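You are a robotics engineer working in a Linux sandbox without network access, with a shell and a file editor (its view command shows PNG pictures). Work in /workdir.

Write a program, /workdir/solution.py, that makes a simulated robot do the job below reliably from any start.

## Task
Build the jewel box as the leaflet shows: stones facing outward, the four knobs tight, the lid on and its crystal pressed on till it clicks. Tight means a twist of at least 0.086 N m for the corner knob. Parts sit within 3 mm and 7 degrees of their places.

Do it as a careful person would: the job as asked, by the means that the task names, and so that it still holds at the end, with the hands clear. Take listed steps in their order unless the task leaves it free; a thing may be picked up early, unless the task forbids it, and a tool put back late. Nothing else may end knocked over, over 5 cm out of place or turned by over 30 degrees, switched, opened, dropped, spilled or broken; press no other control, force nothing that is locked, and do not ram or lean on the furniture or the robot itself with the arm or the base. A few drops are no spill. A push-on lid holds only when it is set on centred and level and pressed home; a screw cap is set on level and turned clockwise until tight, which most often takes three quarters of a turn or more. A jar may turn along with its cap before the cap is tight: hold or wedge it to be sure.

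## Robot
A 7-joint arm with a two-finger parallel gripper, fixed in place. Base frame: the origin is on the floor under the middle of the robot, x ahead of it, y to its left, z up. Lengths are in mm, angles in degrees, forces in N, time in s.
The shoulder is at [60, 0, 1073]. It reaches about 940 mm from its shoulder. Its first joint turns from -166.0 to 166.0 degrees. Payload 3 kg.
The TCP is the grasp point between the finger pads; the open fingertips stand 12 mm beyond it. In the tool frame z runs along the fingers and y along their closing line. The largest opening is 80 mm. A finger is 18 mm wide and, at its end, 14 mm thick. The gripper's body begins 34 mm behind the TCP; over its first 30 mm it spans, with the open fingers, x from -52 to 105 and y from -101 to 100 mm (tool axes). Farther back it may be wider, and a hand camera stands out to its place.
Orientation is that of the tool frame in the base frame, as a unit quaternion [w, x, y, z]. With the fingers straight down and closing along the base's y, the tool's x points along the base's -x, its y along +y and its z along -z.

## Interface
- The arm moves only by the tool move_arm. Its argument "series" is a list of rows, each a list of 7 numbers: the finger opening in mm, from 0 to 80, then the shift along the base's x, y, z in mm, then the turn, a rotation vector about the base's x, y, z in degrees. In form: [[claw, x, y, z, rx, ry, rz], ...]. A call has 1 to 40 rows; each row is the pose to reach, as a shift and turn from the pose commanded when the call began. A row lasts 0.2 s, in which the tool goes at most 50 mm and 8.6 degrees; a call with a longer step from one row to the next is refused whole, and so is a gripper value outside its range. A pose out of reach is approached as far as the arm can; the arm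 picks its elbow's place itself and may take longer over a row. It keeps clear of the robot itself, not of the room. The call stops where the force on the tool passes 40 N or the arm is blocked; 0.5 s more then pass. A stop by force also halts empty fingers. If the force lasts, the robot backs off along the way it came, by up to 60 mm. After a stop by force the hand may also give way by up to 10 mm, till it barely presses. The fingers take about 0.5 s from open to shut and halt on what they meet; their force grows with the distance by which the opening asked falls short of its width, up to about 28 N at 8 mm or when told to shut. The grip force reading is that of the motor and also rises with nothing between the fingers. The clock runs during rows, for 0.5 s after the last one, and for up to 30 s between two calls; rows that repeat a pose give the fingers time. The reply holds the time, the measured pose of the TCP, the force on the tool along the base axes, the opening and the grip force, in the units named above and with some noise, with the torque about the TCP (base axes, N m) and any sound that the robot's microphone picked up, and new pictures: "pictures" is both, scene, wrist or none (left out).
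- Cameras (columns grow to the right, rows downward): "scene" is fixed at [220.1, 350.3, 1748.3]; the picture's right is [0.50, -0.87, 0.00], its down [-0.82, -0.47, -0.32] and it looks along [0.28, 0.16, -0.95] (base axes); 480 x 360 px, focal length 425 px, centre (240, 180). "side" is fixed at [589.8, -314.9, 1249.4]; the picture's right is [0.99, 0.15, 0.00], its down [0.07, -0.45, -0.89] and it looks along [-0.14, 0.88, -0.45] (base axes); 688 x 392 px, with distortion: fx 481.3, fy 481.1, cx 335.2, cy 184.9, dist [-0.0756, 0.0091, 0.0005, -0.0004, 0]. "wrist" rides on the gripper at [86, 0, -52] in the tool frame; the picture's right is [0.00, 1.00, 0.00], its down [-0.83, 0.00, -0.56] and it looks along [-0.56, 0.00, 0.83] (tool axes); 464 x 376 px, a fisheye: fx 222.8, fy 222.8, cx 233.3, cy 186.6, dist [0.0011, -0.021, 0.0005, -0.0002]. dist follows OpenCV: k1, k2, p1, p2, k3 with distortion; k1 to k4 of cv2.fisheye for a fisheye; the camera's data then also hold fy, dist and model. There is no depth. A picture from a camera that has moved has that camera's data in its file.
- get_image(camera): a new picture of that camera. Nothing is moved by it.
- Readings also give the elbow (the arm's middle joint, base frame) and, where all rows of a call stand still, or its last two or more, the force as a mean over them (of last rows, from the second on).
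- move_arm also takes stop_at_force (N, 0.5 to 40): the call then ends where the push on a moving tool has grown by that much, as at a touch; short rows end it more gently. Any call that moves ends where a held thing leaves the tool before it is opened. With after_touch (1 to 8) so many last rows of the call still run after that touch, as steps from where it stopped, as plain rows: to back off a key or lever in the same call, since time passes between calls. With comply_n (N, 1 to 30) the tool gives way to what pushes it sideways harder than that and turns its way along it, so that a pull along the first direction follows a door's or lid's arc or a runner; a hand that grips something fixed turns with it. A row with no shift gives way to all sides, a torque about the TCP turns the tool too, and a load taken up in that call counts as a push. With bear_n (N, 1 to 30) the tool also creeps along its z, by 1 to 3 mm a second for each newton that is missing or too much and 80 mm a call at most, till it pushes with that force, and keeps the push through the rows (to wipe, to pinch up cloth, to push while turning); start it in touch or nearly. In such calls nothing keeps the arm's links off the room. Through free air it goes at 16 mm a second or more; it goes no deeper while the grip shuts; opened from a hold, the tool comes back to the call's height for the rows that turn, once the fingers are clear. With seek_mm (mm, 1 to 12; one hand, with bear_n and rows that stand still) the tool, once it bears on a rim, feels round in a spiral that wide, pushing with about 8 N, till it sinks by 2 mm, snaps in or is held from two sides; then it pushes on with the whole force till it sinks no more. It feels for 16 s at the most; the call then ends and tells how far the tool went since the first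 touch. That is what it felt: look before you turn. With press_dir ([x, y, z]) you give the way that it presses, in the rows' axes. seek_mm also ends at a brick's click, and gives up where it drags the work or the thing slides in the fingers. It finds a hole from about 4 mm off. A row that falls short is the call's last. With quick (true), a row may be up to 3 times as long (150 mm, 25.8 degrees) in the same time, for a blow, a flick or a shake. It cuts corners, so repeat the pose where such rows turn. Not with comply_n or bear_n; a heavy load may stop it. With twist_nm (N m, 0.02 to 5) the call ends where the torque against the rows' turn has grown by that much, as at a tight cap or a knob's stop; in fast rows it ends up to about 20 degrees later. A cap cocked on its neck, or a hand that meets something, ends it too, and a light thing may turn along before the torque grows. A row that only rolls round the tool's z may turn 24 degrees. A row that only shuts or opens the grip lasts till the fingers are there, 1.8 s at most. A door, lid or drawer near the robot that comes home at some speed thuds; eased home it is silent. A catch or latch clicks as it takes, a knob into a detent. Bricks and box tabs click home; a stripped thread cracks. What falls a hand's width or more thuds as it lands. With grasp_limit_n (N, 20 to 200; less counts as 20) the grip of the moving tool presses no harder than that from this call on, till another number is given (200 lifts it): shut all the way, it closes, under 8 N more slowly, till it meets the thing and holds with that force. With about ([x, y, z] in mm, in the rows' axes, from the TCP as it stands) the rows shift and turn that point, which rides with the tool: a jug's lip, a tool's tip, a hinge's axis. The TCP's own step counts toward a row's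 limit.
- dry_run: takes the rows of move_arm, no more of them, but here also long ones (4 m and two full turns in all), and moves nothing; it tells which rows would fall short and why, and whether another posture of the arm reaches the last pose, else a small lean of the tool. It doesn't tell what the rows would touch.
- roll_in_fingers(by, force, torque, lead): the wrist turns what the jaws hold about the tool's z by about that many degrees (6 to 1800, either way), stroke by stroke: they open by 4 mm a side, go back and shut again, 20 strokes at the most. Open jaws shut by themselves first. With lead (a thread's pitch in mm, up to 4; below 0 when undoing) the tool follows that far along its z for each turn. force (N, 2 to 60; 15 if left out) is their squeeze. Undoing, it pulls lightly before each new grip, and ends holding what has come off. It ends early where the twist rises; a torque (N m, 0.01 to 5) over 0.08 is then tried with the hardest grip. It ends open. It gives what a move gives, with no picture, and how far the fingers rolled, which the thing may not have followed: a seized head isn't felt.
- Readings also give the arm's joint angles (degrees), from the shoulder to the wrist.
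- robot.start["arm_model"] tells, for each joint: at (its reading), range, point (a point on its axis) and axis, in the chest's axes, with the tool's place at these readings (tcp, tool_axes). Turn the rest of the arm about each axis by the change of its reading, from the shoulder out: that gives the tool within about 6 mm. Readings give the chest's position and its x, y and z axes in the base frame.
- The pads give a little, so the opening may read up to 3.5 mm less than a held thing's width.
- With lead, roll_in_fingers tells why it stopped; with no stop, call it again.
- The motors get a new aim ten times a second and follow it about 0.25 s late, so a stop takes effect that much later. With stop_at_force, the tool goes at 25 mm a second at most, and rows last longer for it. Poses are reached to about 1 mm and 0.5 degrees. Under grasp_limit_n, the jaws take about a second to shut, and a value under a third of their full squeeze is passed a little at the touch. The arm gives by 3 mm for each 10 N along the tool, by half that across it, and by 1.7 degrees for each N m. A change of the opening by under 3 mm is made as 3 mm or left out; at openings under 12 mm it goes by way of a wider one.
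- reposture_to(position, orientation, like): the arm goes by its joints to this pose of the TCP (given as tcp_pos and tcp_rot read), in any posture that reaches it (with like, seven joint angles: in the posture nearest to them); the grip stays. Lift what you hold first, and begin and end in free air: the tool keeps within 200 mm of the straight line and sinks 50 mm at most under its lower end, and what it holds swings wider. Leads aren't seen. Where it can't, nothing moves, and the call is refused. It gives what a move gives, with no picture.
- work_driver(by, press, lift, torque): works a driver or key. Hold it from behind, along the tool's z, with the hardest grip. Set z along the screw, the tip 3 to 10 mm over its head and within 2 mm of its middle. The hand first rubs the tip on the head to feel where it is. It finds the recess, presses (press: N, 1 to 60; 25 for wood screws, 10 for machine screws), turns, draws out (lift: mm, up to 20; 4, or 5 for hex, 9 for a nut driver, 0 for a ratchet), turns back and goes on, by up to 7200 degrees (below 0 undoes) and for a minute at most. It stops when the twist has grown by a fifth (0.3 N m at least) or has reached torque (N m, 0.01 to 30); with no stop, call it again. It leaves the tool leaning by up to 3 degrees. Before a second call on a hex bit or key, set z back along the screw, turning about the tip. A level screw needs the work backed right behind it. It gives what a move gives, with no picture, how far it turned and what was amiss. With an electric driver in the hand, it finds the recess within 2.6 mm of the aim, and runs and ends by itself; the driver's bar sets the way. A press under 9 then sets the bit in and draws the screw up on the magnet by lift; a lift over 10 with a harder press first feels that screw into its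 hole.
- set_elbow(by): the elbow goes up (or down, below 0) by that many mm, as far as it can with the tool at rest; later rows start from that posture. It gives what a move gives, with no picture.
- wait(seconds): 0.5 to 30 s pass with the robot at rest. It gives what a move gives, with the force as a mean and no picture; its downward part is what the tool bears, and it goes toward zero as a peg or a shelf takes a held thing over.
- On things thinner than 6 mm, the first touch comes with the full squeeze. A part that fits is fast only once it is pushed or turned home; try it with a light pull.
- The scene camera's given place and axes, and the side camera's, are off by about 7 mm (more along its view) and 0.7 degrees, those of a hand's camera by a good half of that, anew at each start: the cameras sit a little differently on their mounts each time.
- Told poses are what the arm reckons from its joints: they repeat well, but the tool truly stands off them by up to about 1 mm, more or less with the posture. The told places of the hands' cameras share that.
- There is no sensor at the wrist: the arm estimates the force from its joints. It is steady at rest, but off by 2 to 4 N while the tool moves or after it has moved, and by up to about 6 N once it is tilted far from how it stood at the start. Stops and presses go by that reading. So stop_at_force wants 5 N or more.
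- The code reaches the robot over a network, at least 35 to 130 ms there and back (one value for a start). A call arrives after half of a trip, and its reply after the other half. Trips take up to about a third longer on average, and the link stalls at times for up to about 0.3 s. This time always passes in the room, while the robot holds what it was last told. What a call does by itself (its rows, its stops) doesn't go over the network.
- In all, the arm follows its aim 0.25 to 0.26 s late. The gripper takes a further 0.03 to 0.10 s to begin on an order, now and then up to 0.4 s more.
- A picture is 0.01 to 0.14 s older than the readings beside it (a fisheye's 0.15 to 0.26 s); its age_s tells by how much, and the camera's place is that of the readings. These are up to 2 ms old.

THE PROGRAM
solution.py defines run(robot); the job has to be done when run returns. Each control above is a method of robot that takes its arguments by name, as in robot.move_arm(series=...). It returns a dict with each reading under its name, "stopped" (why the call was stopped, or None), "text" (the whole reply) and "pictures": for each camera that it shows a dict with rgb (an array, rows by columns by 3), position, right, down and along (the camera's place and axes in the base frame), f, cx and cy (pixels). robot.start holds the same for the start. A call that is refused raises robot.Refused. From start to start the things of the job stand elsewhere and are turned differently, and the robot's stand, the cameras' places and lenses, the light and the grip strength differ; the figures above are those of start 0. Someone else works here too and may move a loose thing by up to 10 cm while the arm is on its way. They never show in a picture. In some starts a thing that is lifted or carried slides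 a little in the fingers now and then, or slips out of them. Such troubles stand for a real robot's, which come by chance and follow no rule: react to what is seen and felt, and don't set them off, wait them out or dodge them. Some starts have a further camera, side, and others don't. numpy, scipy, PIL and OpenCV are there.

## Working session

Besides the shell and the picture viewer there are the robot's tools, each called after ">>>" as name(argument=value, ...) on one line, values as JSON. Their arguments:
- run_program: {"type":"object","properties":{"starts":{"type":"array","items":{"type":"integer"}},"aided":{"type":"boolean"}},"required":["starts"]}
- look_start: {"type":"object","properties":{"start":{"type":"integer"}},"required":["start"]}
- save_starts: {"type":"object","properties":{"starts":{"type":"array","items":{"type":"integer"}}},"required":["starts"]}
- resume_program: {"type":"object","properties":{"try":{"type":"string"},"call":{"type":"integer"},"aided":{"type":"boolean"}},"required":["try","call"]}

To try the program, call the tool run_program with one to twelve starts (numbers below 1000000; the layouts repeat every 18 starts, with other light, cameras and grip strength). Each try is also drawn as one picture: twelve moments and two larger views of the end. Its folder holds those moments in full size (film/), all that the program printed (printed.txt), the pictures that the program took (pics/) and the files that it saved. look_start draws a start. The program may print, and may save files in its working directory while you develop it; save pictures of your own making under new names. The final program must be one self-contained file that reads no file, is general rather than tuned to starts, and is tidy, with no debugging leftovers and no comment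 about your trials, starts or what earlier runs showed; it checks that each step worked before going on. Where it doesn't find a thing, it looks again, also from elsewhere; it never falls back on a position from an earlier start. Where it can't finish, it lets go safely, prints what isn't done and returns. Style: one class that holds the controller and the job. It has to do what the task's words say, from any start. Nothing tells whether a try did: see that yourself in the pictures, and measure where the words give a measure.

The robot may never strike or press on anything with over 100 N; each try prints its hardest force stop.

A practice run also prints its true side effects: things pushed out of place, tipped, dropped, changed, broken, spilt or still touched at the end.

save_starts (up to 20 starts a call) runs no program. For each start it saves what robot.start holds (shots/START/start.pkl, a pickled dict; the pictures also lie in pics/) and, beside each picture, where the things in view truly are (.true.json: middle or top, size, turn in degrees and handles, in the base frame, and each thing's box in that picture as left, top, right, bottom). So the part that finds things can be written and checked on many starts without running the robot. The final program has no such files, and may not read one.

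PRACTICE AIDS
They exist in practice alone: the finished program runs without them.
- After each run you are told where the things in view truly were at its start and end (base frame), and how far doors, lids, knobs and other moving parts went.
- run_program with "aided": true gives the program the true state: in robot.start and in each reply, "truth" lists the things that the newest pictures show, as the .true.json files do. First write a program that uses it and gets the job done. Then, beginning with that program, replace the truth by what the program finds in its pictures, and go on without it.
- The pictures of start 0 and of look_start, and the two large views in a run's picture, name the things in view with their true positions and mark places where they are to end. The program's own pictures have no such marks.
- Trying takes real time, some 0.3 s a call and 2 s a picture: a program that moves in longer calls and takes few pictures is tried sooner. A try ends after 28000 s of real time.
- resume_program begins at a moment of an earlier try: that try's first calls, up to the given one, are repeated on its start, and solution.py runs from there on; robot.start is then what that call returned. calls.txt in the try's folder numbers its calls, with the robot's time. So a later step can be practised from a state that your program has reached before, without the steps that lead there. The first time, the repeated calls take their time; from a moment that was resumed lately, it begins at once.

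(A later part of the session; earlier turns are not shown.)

>>> run_program(starts=[10800,10802,10805,10806,10807,10809,10812,10813,10815,10816])

```text
start 10800: the program ran to its end; ended at 1427 s after 508 calls; force stops 0; side effects: none; picture: runs/029_start10800/film.png
truly, at the start (base frame, mm): marble base middle [531.0, 544.0, 791.0], turned -145.0 degrees; corner post middle [613.0, 471.0, 776.0], turned 47.0 degrees; corner post middle [562.0, 353.0, 776.0], turned 106.0 degrees; corner post middle [476.0, 423.0, 776.0], turned -133.0 degrees; corner post middle [742.0, 240.0, 750.0], turned 171.0 degrees; long panel middle [283.0, 572.0, 776.0], turned -44.0 degrees; short panel middle [249.0, 731.0, 776.0], turned -44.0 degrees; long panel middle [345.0, 637.0, 776.0], turned -44.0 degrees; short panel middle [311.0, 796.0, 776.0], turned -44.0 degrees; long divider middle [408.0, 701.0, 770.0], turned -44.0 degrees; short divider middle [186.0, 667.0, 770.0], turned -44.0 degrees; jewel box lid middle [373.0, 446.0, 762.0], turned -64.0 degrees; top frame middle [726.0, 378.0, 763.0], turned -44.0 degrees; corner knob middle [634.0, 317.0, 758.0], turned 12.0 degrees; corner knob middle [677.0, 290.0, 758.0], turned -36.0 degrees; corner knob middle [463.0, 290.0, 750.0], turned 106.0 degrees
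truly, at the end (base frame, mm): marble base middle [531.0, 544.0, 791.0], turned -145.0 degrees; corner post middle [554.0, 610.0, 793.0], turned -145.0 degrees; corner post middle [510.0, 478.0, 793.0], turned 36.0 degrees; corner post middle [462.0, 545.0, 793.0], turned -54.0 degrees; corner post middle [601.0, 543.0, 793.0], turned 125.0 degrees; long panel middle [556.0, 511.0, 793.0], turned 35.0 degrees; short panel middle [514.0, 355.0, 759.0], turned 138.0 degrees; long panel middle [508.0, 577.0, 793.0], turned -145.0 degrees; short panel middle [500.0, 248.0, 742.0], turned -50.0 degrees; long divider middle [532.0, 545.0, 787.0], turned -145.0 degrees; short divider middle [532.0, 544.0, 787.0], turned -55.0 degrees; jewel box lid middle [373.0, 446.0, 762.0], turned -64.0 degrees; top frame middle [726.0, 378.0, 763.0], turned -44.0 degrees; corner knob middle [635.0, 318.0, 758.0], turned 12.0 degrees; corner knob middle [319.0, 610.0, 758.0], turned -34.0 degrees; corner knob middle [463.0, 290.0, 750.0], turned 106.0 degrees
Setback: the long panel slipped out of the fingers.
Setback: dropped on purpose.
Setback: the fingers did not close properly on the long panel.
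Setback: the fingers did not close properly on the long panel.
Setback: the fingers did not close properly on the short panel.
Setback: dropped on purpose.
Setback: the fingers did not close properly on the short panel.
Setback: the fingers did not close properly on the short panel.
Setback: the fingers did not close properly on the short panel.
Setback: the fingers did not close properly on the short panel.
Setback: the fingers did not close properly on the short panel.
gave up short panel
Setback: the fingers did not close properly on the short panel.
Setback: the fingers did not close properly on the short panel.
Setback: the fingers did not close properly on the short panel.
Setback: the fingers did not close properly on the short panel.
Setback: the fingers did not close properly on the short panel.
Setback: the fingers did not close properly on the short panel.
Setback: the fingers did not close properly on the short panel.
gave up short panel
Setback: dropped on purpose.
Setback: dropped on purpose.
time 1426.6 2518

start 10802: the program ran to its end; ended at 1123 s after 402 calls; force stops 0; side effects: none; picture: runs/029_start10802/film.png
truly, at the start (base frame, mm): marble base middle [321.0, 473.0, 791.0], turned -44.0 degrees; corner post middle [468.0, 114.0, 776.0], turned -144.0 degrees; corner post middle [440.0, 316.0, 776.0], turned -111.0 degrees; corner post middle [473.0, 405.0, 776.0], turned -141.0 degrees; corner post middle [460.0, 165.0, 776.0], turned 49.0 degrees; long panel middle [84.0, 465.0, 776.0], turned -44.0 degrees; short panel middle [50.0, 624.0, 776.0], turned -44.0 degrees; long panel middle [147.0, 530.0, 776.0], turned -44.0 degrees; short panel middle [112.0, 688.0, 776.0], turned -44.0 degrees; long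 divider middle [209.0, 595.0, 770.0], turned -44.0 degrees; short divider middle [-13.0, 559.0, 770.0], turned -44.0 degrees; jewel box lid middle [212.0, 324.0, 762.0], turned 46.0 degrees; top frame middle [528.0, 272.0, 763.0], turned -44.0 degrees; corner knob middle [255.0, 208.0, 749.0], turned -42.0 degrees; corner knob middle [472.0, 462.0, 749.0], turned 150.0 degrees; corner knob middle [319.0, 151.0, 749.0], turned -40.0 degrees
truly, at the end (base frame, mm): marble base middle [321.0, 473.0, 791.0], turned -44.0 degrees; corner post middle [333.0, 404.0, 793.0], turned 46.0 degrees; corner post middle [310.0, 541.0, 793.0], turned -135.0 degrees; corner post middle [390.0, 464.0, 793.0], turned 136.0 degrees; corner post middle [253.0, 482.0, 793.0], turned -44.0 degrees; long panel middle [293.0, 443.0, 793.0], turned -44.0 degrees; short panel middle [362.0, 435.0, 793.0], turned 46.0 degrees; long panel middle [350.0, 502.0, 793.0], turned 136.0 degrees; short panel middle [281.0, 513.0, 793.0], turned 46.0 degrees; long divider middle [322.0, 473.0, 787.0], turned -44.0 degrees; short divider middle [229.0, 445.0, 761.0], turned 172.0 degrees; jewel box lid middle [212.0, 325.0, 762.0], turned 46.0 degrees; top frame middle [528.0, 272.0, 763.0], turned -44.0 degrees; corner knob middle [255.0, 208.0, 749.0], turned -42.0 degrees; corner knob middle [472.0, 462.0, 749.0], turned 150.0 degrees; corner knob middle [319.0, 151.0, 749.0], turned -40.0 degrees
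Setback: the post slipped out of the fingers.
Setback: dropped on purpose.
Setback: there is no way to take the long panel.
Setback: dropped on purpose.
Setback: the short panel slipped out of the fingers.
Setback: dropped on purpose.
Setback: dropped on purpose.
Setback: the short divider slipped out of the fingers.
Setback: there is no way to take the short divider.
Setback: there is no way to take the short divider.
Setback: there is no way to take the short divider.
Setback: there is no way to take the short divider.
Setback: there is no way to take the short divider.
gave up short divider
time 1122.7 2058

start 10805: the program ran to its end; ended at 998 s after 364 calls; force stops 0; side effects: none; picture: runs/029_start10805/film.png
truly, at the start (base frame, mm): marble base middle [335.0, 464.0, 791.0], turned -48.0 degrees; corner post middle [340.0, 91.0, 750.0], turned -61.0 degrees; corner post middle [284.0, 279.0, 776.0], turned 28.0 degrees; corner post middle [180.0, 321.0, 776.0], turned -15.0 degrees; corner post middle [358.0, 198.0, 776.0], turned -85.0 degrees; long panel middle [99.0, 472.0, 776.0], turned -48.0 degrees; short panel middle [74.0, 632.0, 776.0], turned -48.0 degrees; long panel middle [165.0, 532.0, 776.0], turned -48.0 degrees; short panel middle [141.0, 693.0, 776.0], turned -48.0 degrees; long divider middle [232.0, 593.0, 770.0], turned -48.0 degrees; short divider middle [8.0, 571.0, 770.0], turned -48.0 degrees; jewel box lid middle [224.0, 363.0, 762.0], turned -48.0 degrees; top frame middle [529.0, 251.0, 763.0], turned -48.0 degrees; corner knob middle [479.0, 179.0, 758.0], turned -89.0 degrees; corner knob middle [432.0, 484.0, 750.0], turned 115.0 degrees; corner knob middle [366.0, 128.0, 758.0], turned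 -132.0 degrees
truly, at the end (base frame, mm): marble base middle [335.0, 464.0, 791.0], turned -48.0 degrees; corner post middle [343.0, 396.0, 793.0], turned 42.0 degrees; corner post middle [403.0, 451.0, 793.0], turned 133.0 degrees; corner post middle [328.0, 534.0, 793.0], turned -137.0 degrees; corner post middle [267.0, 478.0, 793.0], turned -48.0 degrees; long panel middle [305.0, 437.0, 793.0], turned -48.0 degrees; short panel middle [298.0, 506.0, 793.0], turned -138.0 degrees; long panel middle [366.0, 493.0, 793.0], turned 132.0 degrees; short panel middle [373.0, 423.0, 793.0], turned 42.0 degrees; long divider middle [335.0, 464.0, 787.0], turned -48.0 degrees; short divider middle [335.0, 464.0, 787.0], turned -138.0 degrees; jewel box lid middle [224.0, 363.0, 762.0], turned -48.0 degrees; top frame middle [529.0, 251.0, 763.0], turned -48.0 degrees; corner knob middle [479.0, 179.0, 758.0], turned -89.0 degrees; corner knob middle [472.0, 124.0, 758.0], turned -125.0 degrees; corner knob middle [366.0, 128.0, 758.0], turned -132.0 degrees
Setback: dropped on purpose.
Setback: the long panel is no longer where it was seen.
Setback: the long panel does not go into its place.
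Setback: dropped on purpose.
Setback: the short panel does not go into its place.
Setback: dropped on purpose.
Setback: dropped on purpose.
time 998.0 1971

start 10806: the program ran to its end; ended at 1060 s after 375 calls; force stops 1, the hardest at 40 N; side effects: none; picture: runs/029_start10806/film.png
truly, at the start (base frame, mm): marble base middle [394.0, 573.0, 791.0], turned -51.0 degrees; corner post middle [230.0, 550.0, 776.0], turned -173.0 degrees; corner post middle [516.0, 484.0, 776.0], turned -171.0 degrees; corner post middle [413.0, 260.0, 776.0], turned -80.0 degrees; corner post middle [300.0, 523.0, 776.0], turned 7.0 degrees; long panel middle [158.0, 553.0, 776.0], turned -46.0 degrees; short panel middle [129.0, 712.0, 776.0], turned -46.0 degrees; long panel middle [223.0, 615.0, 776.0], turned -46.0 degrees; short panel middle [194.0, 775.0, 776.0], turned -46.0 degrees; long divider middle [287.0, 677.0, 770.0], turned -46.0 degrees; short divider middle [64.0, 650.0, 770.0], turned -46.0 degrees; jewel box lid middle [297.0, 354.0, 762.0], turned -106.0 degrees; top frame middle [594.0, 344.0, 763.0], turned -46.0 degrees; corner knob middle [177.0, 452.0, 750.0], turned 29.0 degrees; corner knob middle [508.0, 304.0, 758.0], turned -10.0 degrees; corner knob middle [333.0, 671.0, 758.0], turned -102.0 degrees
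truly, at the end (base frame, mm): marble base middle [395.0, 574.0, 791.0], turned -51.0 degrees; corner post middle [462.0, 556.0, 793.0], turned 128.0 degrees; corner post middle [398.0, 505.0, 793.0], turned 40.0 degrees; corner post middle [391.0, 643.0, 793.0], turned -141.0 degrees; corner post middle [328.0, 591.0, 793.0], turned -49.0 degrees; long panel middle [363.0, 548.0, 793.0], turned -51.0 degrees; short panel middle [359.0, 618.0, 793.0], turned -141.0 degrees; long panel middle [427.0, 600.0, 793.0], turned 129.0 degrees; short panel middle [429.0, 531.0, 793.0], turned 39.0 degrees; long divider middle [394.0, 575.0, 787.0], turned 129.0 degrees; short divider middle [395.0, 574.0, 787.0], turned -141.0 degrees; jewel box lid middle [297.0, 354.0, 762.0], turned -106.0 degrees; top frame middle [594.0, 344.0, 763.0], turned -46.0 degrees; corner knob middle [177.0, 452.0, 750.0], turned 29.0 degrees; corner knob middle [508.0, 305.0, 758.0], turned -10.0 degrees; corner knob middle [334.0, 672.0, 758.0], turned -102.0 degrees
Setback: dropped on purpose.
Setback: dropped on purpose.
Setback: dropped on purpose.
Setback: the long divider slipped out of the fingers.
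Setback: the arm stopped on its way: stopped in row 1: the force on the tool passed its limit at 40 N (the readings are from after the stop); the commanded pose is now the measured one.
Setback: dropped on purpose.
time 1059.6 2025

start 10807: the program ran to its end; ended at 2184 s after 741 calls; force stops 0; side effects: none; picture: runs/029_start10807/film.png
truly, at the start (base frame, mm): marble base middle [378.0, 626.0, 791.0], turned -45.0 degrees; corner post middle [516.0, 560.0, 776.0], turned -153.0 degrees; corner post middle [603.0, 261.0, 768.0], turned -87.0 degrees; corner post middle [191.0, 644.0, 776.0], turned 125.0 degrees; corner post middle [667.0, 505.0, 750.0], turned 85.0 degrees; long panel middle [141.0, 622.0, 776.0], turned -45.0 degrees; short panel middle [109.0, 781.0, 776.0], turned -45.0 degrees; long panel middle [205.0, 686.0, 776.0], turned -45.0 degrees; short panel middle [173.0, 845.0, 776.0], turned -45.0 degrees; long divider middle [269.0, 750.0, 770.0], turned -45.0 degrees; short divider middle [46.0, 718.0, 770.0], turned -45.0 degrees; jewel box lid middle [99.0, 585.0, 760.0], turned -46.0 degrees; top frame middle [582.0, 422.0, 763.0], turned -45.0 degrees; corner knob middle [507.0, 278.0, 758.0], turned 86.0 degrees; corner knob middle [431.0, 235.0, 750.0], turned -20.0 degrees; corner knob middle [285.0, 674.0, 758.0], turned -156.0 degrees
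truly, at the end (base frame, mm): marble base middle [378.0, 626.0, 791.0], turned -45.0 degrees; corner post middle [447.0, 615.0, 793.0], turned 136.0 degrees; corner post middle [389.0, 557.0, 793.0], turned 44.0 degrees; corner post middle [368.0, 694.0, 793.0], turned -135.0 degrees; corner post middle [310.0, 636.0, 793.0], turned -44.0 degrees; long panel middle [407.0, 655.0, 793.0], turned 135.0 degrees; short panel middle [177.0, 741.0, 759.0], turned -41.0 degrees; long panel middle [349.0, 597.0, 793.0], turned -45.0 degrees; short panel middle [419.0, 586.0, 793.0], turned 45.0 degrees; long divider middle [378.0, 626.0, 787.0], turned 135.0 degrees; short divider middle [378.0, 626.0, 787.0], turned -135.0 degrees; jewel box lid middle [98.0, 584.0, 760.0], turned -45.0 degrees; top frame middle [582.0, 422.0, 763.0], turned -45.0 degrees; corner knob middle [507.0, 278.0, 758.0], turned 86.0 degrees; corner knob middle [431.0, 235.0, 750.0], turned -20.0 degrees; corner knob middle [284.0, 674.0, 758.0], turned -156.0 degrees
Setback: dropped on purpose.
Setback: no long panel is to be found.
Setback: no long panel is to be found.
Setback: no long panel is to be found.
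Setback: no long panel is to be found.
Setback: no long panel is to be found.
Setback: the long panel slipped out of the fingers.
Setback: dropped on purpose.
Setback: the short panel slipped out of the fingers.
Setback: the short panel slipped out of the fingers.
Setback: the fingers did not close properly on the short panel.
Setback: there is no way to take the short panel.
Setback: there is no way to take the short panel.
Setback: there is no way to take the short panel.
gave up short panel
Setback: dropped on purpose.
Setback: there is no way to take the long divider.
Setback: dropped on purpose.
time 2183.7 3258

start 10809: the program ran to its end; ended at 1145 s after 421 calls; force stops 0; side effects: none; picture: runs/029_start10809/film.png
truly, at the start (base frame, mm): marble base middle [511.0, 449.0, 791.0], turned 70.0 degrees; corner post middle [476.0, 287.0, 776.0], turned -150.0 degrees; corner post middle [654.0, 68.0, 750.0], turned 43.0 degrees; corner post middle [302.0, 580.0, 776.0], turned -3.0 degrees; corner post middle [516.0, 211.0, 776.0], turned -167.0 degrees; long panel middle [247.0, 460.0, 776.0], turned -45.0 degrees; short panel middle [216.0, 620.0, 776.0], turned -45.0 degrees; long panel middle [311.0, 524.0, 776.0], turned -45.0 degrees; short panel middle [280.0, 683.0, 776.0], turned -45.0 degrees; long divider middle [375.0, 587.0, 770.0], turned -45.0 degrees; short divider middle [152.0, 556.0, 770.0], turned -45.0 degrees; jewel box lid middle [349.0, 347.0, 762.0], turned -108.0 degrees; top frame middle [686.0, 258.0, 763.0], turned -45.0 degrees; corner knob middle [385.0, 223.0, 749.0], turned -71.0 degrees; corner knob middle [653.0, 167.0, 758.0], turned -35.0 degrees; corner knob middle [544.0, 133.0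, 758.0], turned -55.0 degrees
truly, at the end (base frame, mm): marble base middle [512.0, 450.0, 791.0], turned 70.0 degrees; corner post middle [492.0, 516.0, 793.0], turned -110.0 degrees; corner post middle [569.0, 489.0, 793.0], turned 160.0 degrees; corner post middle [531.0, 383.0, 793.0], turned 70.0 degrees; corner post middle [454.0, 411.0, 793.0], turned -19.0 degrees; long panel middle [473.0, 464.0, 793.0], turned -110.0 degrees; short panel middle [530.0, 503.0, 793.0], turned 160.0 degrees; long panel middle [550.0, 437.0, 793.0], turned 70.0 degrees; short panel middle [369.0, 648.0, 750.0], turned -52.0 degrees; long divider middle [512.0, 451.0, 787.0], turned -110.0 degrees; short divider middle [512.0, 450.0, 787.0], turned -20.0 degrees; jewel box lid middle [349.0, 348.0, 762.0], turned -108.0 degrees; top frame middle [686.0, 258.0, 763.0], turned -45.0 degrees; corner knob middle [385.0, 223.0, 749.0], turned -71.0 degrees; corner knob middle [558.0, 196.0, 758.0], turned -49.0 degrees; corner knob middle [544.0, 133.0, 758.0], turned -55.0 degrees
Setback: dropped on purpose.
Setback: dropped on purpose.
Setback: there is no way to take the short panel.
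Setback: the short panel is no longer where it was seen.
Setback: there is no way to take the short panel.
Setback: there is no way to take the short panel.
Setback: there is no way to take the short panel.
Setback: there is no way to take the short panel.
Setback: the fingers did not close properly on the short panel.
Setback: there is no way to take the short panel.
gave up short panel
Setback: dropped on purpose.
Setback: the short divider does not go into its place.
Setback: the short divider does not go into its place.
Setback: the short divider is no longer where it was seen.
time 1144.7 2261

start 10812: the program ran to its end; ended at 874 s after 313 calls; force stops 0; side effects: none; picture: runs/029_start10812/film.png
truly, at the start (base frame, mm): marble base middle [535.0, 509.0, 791.0], turned -125.0 degrees; corner post middle [476.0, 224.0, 776.0], turned -171.0 degrees; corner post middle [472.0, 351.0, 776.0], turned -56.0 degrees; corner post middle [486.0, 615.0, 776.0], turned 1.0 degrees; corner post middle [349.0, 334.0, 768.0], turned 127.0 degrees; long panel middle [283.0, 481.0, 776.0], turned -45.0 degrees; short panel middle [251.0, 640.0, 776.0], turned -45.0 degrees; long panel middle [346.0, 544.0, 776.0], turned -45.0 degrees; short panel middle [315.0, 704.0, 776.0], turned -45.0 degrees; long divider middle [410.0, 608.0, 770.0], turned -45.0 degrees; short divider middle [187.0, 576.0, 770.0], turned -45.0 degrees; jewel box lid middle [401.0, 407.0, 762.0], turned -9.0 degrees; top frame middle [723.0, 281.0, 763.0], turned -45.0 degrees; corner knob middle [624.0, 101.0, 758.0], turned -9.0 degrees; corner knob middle [426.0, 531.0, 758.0], turned -121.0 degrees; corner knob middle [583.0, 258.0, 758.0], turned -81.0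 degrees
truly, at the end (base frame, mm): marble base middle [535.0, 509.0, 791.0], turned -125.0 degrees; corner post middle [601.0, 532.0, 793.0], turned 145.0 degrees; corner post middle [470.0, 487.0, 793.0], turned -35.0 degrees; corner post middle [534.0, 579.0, 793.0], turned -125.0 degrees; corner post middle [537.0, 440.0, 793.0], turned 55.0 degrees; long panel middle [502.0, 533.0, 793.0], turned -125.0 degrees; short panel middle [503.0, 464.0, 793.0], turned -35.0 degrees; long panel middle [569.0, 486.0, 793.0], turned 55.0 degrees; short panel middle [567.0, 556.0, 793.0], turned 145.0 degrees; long divider middle [535.0, 510.0, 787.0], turned -124.0 degrees; short divider middle [535.0, 509.0, 787.0], turned -35.0 degrees; jewel box lid middle [401.0, 407.0, 762.0], turned -9.0 degrees; top frame middle [723.0, 281.0, 763.0], turned -45.0 degrees; corner knob middle [624.0, 101.0, 758.0], turned -9.0 degrees; corner knob middle [427.0, 531.0, 758.0], turned -121.0 degrees; corner knob middle [583.0, 258.0, 758.0], turned -81.0 degrees
Setback: the post slipped out of the fingers.
Setback: dropped on purpose.
Setback: dropped on purpose.
Setback: dropped on purpose.
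Setback: dropped on purpose.
time 874.4 1725

start 10813: the program ran to its end; ended at 1425 s after 551 calls; force stops 0; side effects: none; picture: runs/029_start10813/film.png
truly, at the start (base frame, mm): marble base middle [307.0, 555.0, 791.0], turned -45.0 degrees; corner post middle [153.0, 526.0, 776.0], turned 125.0 degrees; corner post middle [403.0, 608.0, 750.0], turned 89.0 degrees; corner post middle [276.0, 712.0, 768.0], turned -18.0 degrees; corner post middle [278.0, 402.0, 776.0], turned -53.0 degrees; long panel middle [71.0, 552.0, 776.0], turned -45.0 degrees; short panel middle [39.0, 711.0, 776.0], turned -45.0 degrees; long panel middle [134.0, 615.0, 776.0], turned -45.0 degrees; short panel middle [102.0, 774.0, 776.0], turned -45.0 degrees; long divider middle [198.0, 679.0, 770.0], turned -45.0 degrees; short divider middle [-25.0, 647.0, 770.0], turned -45.0 degrees; jewel box lid middle [382.0, 204.0, 762.0], turned 40.0 degrees; top frame middle [511.0, 352.0, 763.0], turned -45.0 degrees; corner knob middle [131.0, 477.0, 758.0], turned -146.0 degrees; corner knob middle [201.0, 617.0, 758.0], turned -91.0 degrees; corner knob middle [286.0, 258.0, 750.0], turned -116.0 degrees
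truly, at the end (base frame, mm): marble base middle [307.0, 556.0, 791.0], turned -45.0 degrees; corner post middle [297.0, 625.0, 793.0], turned -135.0 degrees; corner post middle [318.0, 488.0, 793.0], turned 49.0 degrees; corner post middle [239.0, 567.0, 793.0], turned -50.0 degrees; corner post middle [376.0, 546.0, 793.0], turned 135.0 degrees; long panel middle [336.0, 586.0, 793.0], turned 135.0 degrees; short panel middle [346.0, 517.0, 793.0], turned 45.0 degrees; long panel middle [277.0, 527.0, 793.0], turned -45.0 degrees; short panel middle [267.0, 596.0, 793.0], turned -134.0 degrees; long divider middle [297.0, 545.0, 783.0], turned -45.0 degrees; short divider middle [307.0, 555.0, 807.0], turned -135.0 degrees; jewel box lid middle [381.0, 204.0, 762.0], turned 40.0 degrees; top frame middle [511.0, 352.0, 763.0], turned -45.0 degrees; corner knob middle [132.0, 478.0, 758.0], turned -146.0 degrees; corner knob middle [202.0, 618.0, 758.0], turned -91.0 degrees; corner knob middle [286.0, 258.0, 750.0], turned -116.0 degrees
Setback: dropped on purpose.
Setback: dropped on purpose.
Setback: dropped on purpose.
Setback: the short divider does not sit as it should.
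Setback: the fingers met something on the way to the short divider.
Setback: the fingers met something on the way to the short divider.
Setback: the short divider does not sit as it should.
Setback: the fingers met something on the way to the short divider.
Setback: there is no way to take the short divider.
Setback: the short divider does not sit as it should.
gave up short divider
time 1425.1 2747

start 10815: the program ran to its end; ended at 1616 s after 565 calls; force stops 1, the hardest at 40 N; side effects: none; picture: runs/029_start10815/film.png
truly, at the start (base frame, mm): marble base middle [454.0, 575.0, 791.0], turned -132.0 degrees; corner post middle [597.0, 526.0, 768.0], turned 86.0 degrees; corner post middle [499.0, 247.0, 776.0], turned 153.0 degrees; corner post middle [340.0, 744.0, 776.0], turned -170.0 degrees; corner post middle [458.0, 271.0, 776.0], turned 120.0 degrees; long panel middle [187.0, 566.0, 776.0], turned -46.0 degrees; short panel middle [157.0, 726.0, 776.0], turned -46.0 degrees; long panel middle [252.0, 629.0, 776.0], turned -46.0 degrees; short panel middle [221.0, 789.0, 776.0], turned -46.0 degrees; long divider middle [316.0, 692.0, 770.0], turned -46.0 degrees; short divider middle [93.0, 663.0, 770.0], turned -46.0 degrees; jewel box lid middle [318.0, 411.0, 762.0], turned -134.0 degrees; top frame middle [625.0, 361.0, 763.0], turned -46.0 degrees; corner knob middle [480.0, 342.0, 758.0], turned 42.0 degrees; corner knob middle [511.0, 451.0, 758.0], turned -172.0 degrees; corner knob middle [682.0, 429.0, 750.0], turned -68.0 degrees
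truly, at the end (base frame, mm): marble base middle [454.0, 576.0, 791.0], turned -132.0 degrees; corner post middle [461.0, 645.0, 793.0], turned -131.0 degrees; corner post middle [523.0, 590.0, 793.0], turned 138.0 degrees; corner post middle [387.0, 561.0, 793.0], turned -41.0 degrees; corner post middle [447.0, 507.0, 793.0], turned 48.0 degrees; long panel middle [424.0, 603.0, 793.0], turned -132.0 degrees; short panel middle [417.0, 534.0, 793.0], turned -42.0 degrees; long panel middle [485.0, 548.0, 793.0], turned 48.0 degrees; short panel middle [493.0, 617.0, 793.0], turned 138.0 degrees; long divider middle [455.0, 576.0, 787.0], turned -132.0 degrees; short divider middle [454.0, 576.0, 787.0], turned -42.0 degrees; jewel box lid middle [318.0, 411.0, 762.0], turned -134.0 degrees; top frame middle [626.0, 361.0, 763.0], turned -46.0 degrees; corner knob middle [480.0, 342.0, 758.0], turned 42.0 degrees; corner knob middle [511.0, 451.0, 758.0], turned -172.0 degrees; corner knob middle [682.0, 429.0, 750.0], turned -68.0 degrees
Setback: dropped on purpose.
Setback: the long panel slipped out of the fingers.
Setback: the fingers did not close properly on the long panel.
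Setback: dropped on purpose.
Setback: the arm stopped on its way: stopped in row 2: the force on the tool passed its limit at 40 N (the readings are from after the stop); the commanded pose is now the measured one.
Setback: the short panel slipped out of the fingers.
Setback: the fingers did not close properly on the short panel.
Setback: the short panel slipped out of the fingers.
Setback: dropped on purpose.
Setback: the long divider does not go into its place.
Setback: dropped on purpose.
Setback: the fingers did not close properly on the short divider.
time 1615.9 2793

start 10816: the program ran to its end; ended at 1099 s after 375 calls; force stops 0; side effects: none; picture: runs/029_start10816/film.png
truly, at the start (base frame, mm): marble base middle [404.0, 458.0, 791.0], turned -40.0 degrees; corner post middle [560.0, 149.0, 776.0], turned 36.0 degrees; corner post middle [235.0, 426.0, 776.0], turned 45.0 degrees; corner post middle [488.0, 381.0, 776.0], turned -91.0 degrees; corner post middle [330.0, 593.0, 776.0], turned 69.0 degrees; long panel middle [168.0, 434.0, 776.0], turned -40.0 degrees; short panel middle [122.0, 589.0, 776.0], turned -40.0 degrees; long panel middle [226.0, 503.0, 776.0], turned -40.0 degrees; short panel middle [180.0, 658.0, 776.0], turned -40.0 degrees; long divider middle [284.0, 571.0, 770.0], turned -40.0 degrees; short divider middle [65.0, 520.0, 770.0], turned -40.0 degrees; jewel box lid middle [321.0, 372.0, 762.0], turned 131.0 degrees; top frame middle [624.0, 273.0, 763.0], turned -40.0 degrees; corner knob middle [574.0, 399.0, 758.0], turned -135.0 degrees; corner knob middle [593.0, 186.0, 758.0], turned 58.0 degrees; corner knob middle [712.0, 234.0, 750.0], turned 74.0 degrees
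truly, at the end (base frame, mm): marble base middle [404.0, 458.0, 791.0], turned -40.0 degrees; corner post middle [420.0, 391.0, 793.0], turned 49.0 degrees; corner post middle [335.0, 463.0, 793.0], turned -40.0 degrees; corner post middle [473.0, 454.0, 793.0], turned 140.0 degrees; corner post middle [387.0, 525.0, 793.0], turned -129.0 degrees; long panel middle [377.0, 427.0, 793.0], turned -41.0 degrees; short panel middle [361.0, 494.0, 793.0], turned -130.0 degrees; long panel middle [264.0, 521.0, 760.0], turned -39.0 degrees; short panel middle [447.0, 422.0, 793.0], turned 51.0 degrees; long divider middle [404.0, 458.0, 787.0], turned -40.0 degrees; short divider middle [404.0, 458.0, 787.0], turned -130.0 degrees; jewel box lid middle [321.0, 372.0, 762.0], turned 131.0 degrees; top frame middle [624.0, 273.0, 763.0], turned -40.0 degrees; corner knob middle [574.0, 400.0, 758.0], turned -135.0 degrees; corner knob middle [593.0, 186.0, 758.0], turned 58.0 degrees; corner knob middle [712.0, 234.0, 750.0], turned 74.0 degrees
Setback: dropped on purpose.
Setback: there is no way to take the long panel.
Setback: there is no way to take the long panel.
Setback: there is no way to take the long panel.
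Setback: there is no way to take the long panel.
Setback: there is no way to take the long panel.
Setback: there is no way to take the long panel.
Setback: there is no way to take the long panel.
Setback: there is no way to take the long panel.
gave up long panel
Setback: dropped on purpose.
Setback: dropped on purpose.
Setback: the long divider slipped out of the fingers.
Setback: dropped on purpose.
time 1098.6 2067
```

```bash
cd /workdir; lg(){ grep -v 'elbow' runs/029_start$1/out.txt | awk -v a=$2 -v b=$3 '$1>=a && $1<=b' | grep -vE ' (base|plan|verify|probe) ' | cut -c1-${4:-105}; }; lg 10800 400 1200 | awk '/DROP/{f=1} f' | head -120
```

```text
 651 DROP 0.06 21.90 
 653 == short panel:6 t 1322 
 666 seen short panel True 0.93 moved 39 at [236.4 703.4 757.5] tilt 107 
 666 regrasp 40.34 106.62 [14.  59.4] 30 
 677 pre 0.69 1.00 [-0.5 -0.6  0.5] 
 682 shut 68.20 69.03 0.92 
 713 seen short panel True 0.97 moved 107 at [631.3 253.5 749.8] tilt 90 
 727 seen knob True 0.52 moved 31 at [677.7 321.4 758.3] tilt 0 
 727 regrasp 0.65 0.00 [0. 0.] 0 
 733 pre 0.66 1.00 [-0.1  0.   0.4] 
 737 shut 18.00 18.60 0.19 
 761 seen short panel True 0.83 moved 0 at [631.  253.7 749.8] tilt 90 
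 761 regrasp 43.82 90.00 [14. 14.] 2 
 766 pre 0.92 0.47 [-0.2  0.5  0.5] 
 771 shut 67.70 69.00 0.64 
 794 seen short panel True 0.79 moved 4 at [543.3 284.8 749.8] tilt 90 
 794 regrasp 12.14 90.00 [14. 76.] 1 
 798 pre 0.84 1.00 [ 0.3  0.1 -0.8] 
 803 shut 53.60 55.00 0.84 
 839 seen short panel True 0.88 moved 16 at [581.4 328.6 782.3] tilt 90 
 839 regrasp 18.23 90.00 [29. 61.] 0 
 848 pre 0.73 1.00 [ 2.1  1.  -1.5] 
 852 shut 4.00 4.00 -0.40 
 877 seen short panel True 0.94 moved 84 at [505.2 254.5 746.7] tilt 98 
 877 regrasp 38.54 98.39 [38.  49.5] 2 
 883 pre 0.97 1.00 [0.1 0.6 0.2] 
 889 shut 0.00 54.85 0.36 
 892 == short panel:6 t 1787 
 906 seen short panel True 0.84 moved 9 at [500.6 248.6 742.2] tilt 91 
 906 regrasp 38.34 90.64 [29. 61.] 3 
 912 pre 0.95 1.00 [-0.6  0.4 -0.2] 
 917 shut 0.00 55.03 0.60 
 920 == short panel:6 t 1826 
 933 seen short panel True 0.88 moved 0 at [500.9 248.7 741.8] tilt 90 
 933 regrasp 38.49 90.00 [47. 43.] 4 
 947 pre 0.70 1.00 [-0.4 -0.2 -0.1] 
 952 shut 0.00 55.00 0.39 
 955 == short panel:6 t 1872 
 970 seen short panel True 0.82 moved 0 at [500.7 248.7 741.8] tilt 90 
 970 regrasp 38.85 90.00 [38. 52.] 3 
 980 pre 0.67 1.00 [-0.8  0.6  0.1] 
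 986 shut 0.00 55.00 0.56 
 989 == short panel:6 t 1919 
1006 seen short panel True 0.82 moved 0 at [500.8 248.7 741.8] tilt 90 
1006 regrasp 39.51 90.00 [29. 61.] 2 
1016 pre 0.94 1.00 [-0.9  0.6 -0.1] 
1021 shut 0.00 55.00 0.80 
1021 GAVE UP STEP 
1024 == short panel:7 t 1963 
1036 seen short panel True 0.87 moved 0 at [500.6 248.6 741.8] tilt 90 
1036 regrasp 40.83 90.00 [47. 43.] 2 
1048 pre 0.71 1.00 [-0.4  0.6  0. ] 
1053 shut 0.00 55.00 0.49 
1056 == short panel:7 t 2013 
1072 seen short panel True 0.82 moved 0 at [500.7 248.7 741.8] tilt 90 
1072 regrasp 41.14 90.00 [29. 61.] 1 
1081 pre 0.95 1.00 [-0.4  0.8 -0.1] 
1086 shut 0.00 55.00 0.70 
1089 == short panel:7 t 2053 
1100 seen short panel True 0.87 moved 0 at [500.7 248.8 741.8] tilt 90 
1100 regrasp 62.46 90.00 [14. 14.] 1 
1109 pre 0.76 1.00 [ 0.5 -0.7 -0. ] 
1114 shut 0.00 55.00 0.34 
1117 == short panel:7 t 2098 
1127 seen short panel True 0.82 moved 0 at [500.8 248.9 741.8] tilt 90 
1127 regrasp 61.84 90.00 [0. 0.] 1 
1142 pre 0.80 0.99 [ 0.3 -0.5  0.2] 
1147 shut 0.00 55.00 0.66 
1150 == short panel:7 t 2140 
1162 seen short panel True 0.82 moved 0 at [500.7 248.6 741.8] tilt 90 
1162 regrasp 62.79 90.00 [14. 14.] 1 
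1172 pre 0.85 1.00 [-1.1  0.5  0.2] 
1177 shut 0.00 55.00 0.54 
1180 == short panel:7 t 2180 
1194 seen short panel True 0.87 moved 0 at [500.6 248.7 741.8] tilt 90 
1194 regrasp 64.11 90.00 [27. 27.] 2 
```

```bash
cd /workdir; ls; wc -l src/*.py
```

```text
__pycache__
a.log
a.txt
b.log
b.txt
dbg.py
dev.py
e1.py
e2.py
e3.py
e4.py
ed.py
fin.py
final_027.py
held_lids.pkl
held_plates.pkl
lg.sh
lst.py
m0.pkl
m0z.pkl
mk.sh
mont.py
o1.txt
o2.txt
old
p1.py
p2.py
p3.py
p4.py
pics
resume.pkl
runs
shots
solution.py
src
src_019
src_022
src_026
src_027
start0
t1.py
t10.py
t11.py
t12.py
t13.py
t14.py
t15.py
t16.py
t17.py
t2.py
t20.py
t21.py
t22.py
t3.py
t30.py
t31.py
t32.py
t33.py
t34.py
t35.py
t36.py
t37.py
t38.py
t4.py
t40.py
t41.py
t42.py
t43.py
t44.py
t45.py
t46.py
t47.py
t48.py
t49.py
t5.py
t50.py
t51.py
t52.py
t53.py
t54.py
t55.py
t56.py
t57.py
t58.py
t59.py
t6.py
t60.py
t61.py
t62.py
t63.py
t64.py
t65.py
t7.py
t8.py
t9.py
top.log
v
x10.py
x2.py
x3.py
x4.py
x5.py
x6.py
x7.py
x8.py
x9.py
xlib.py
   100 src/a_geom.py
   233 src/b_shapes.py
   219 src/c_vision.py
   286 src/c_with_search.py
   107 src/d_arm.py
   182 src/e_job.py
   852 src/f_builder.py
  1979 total
```

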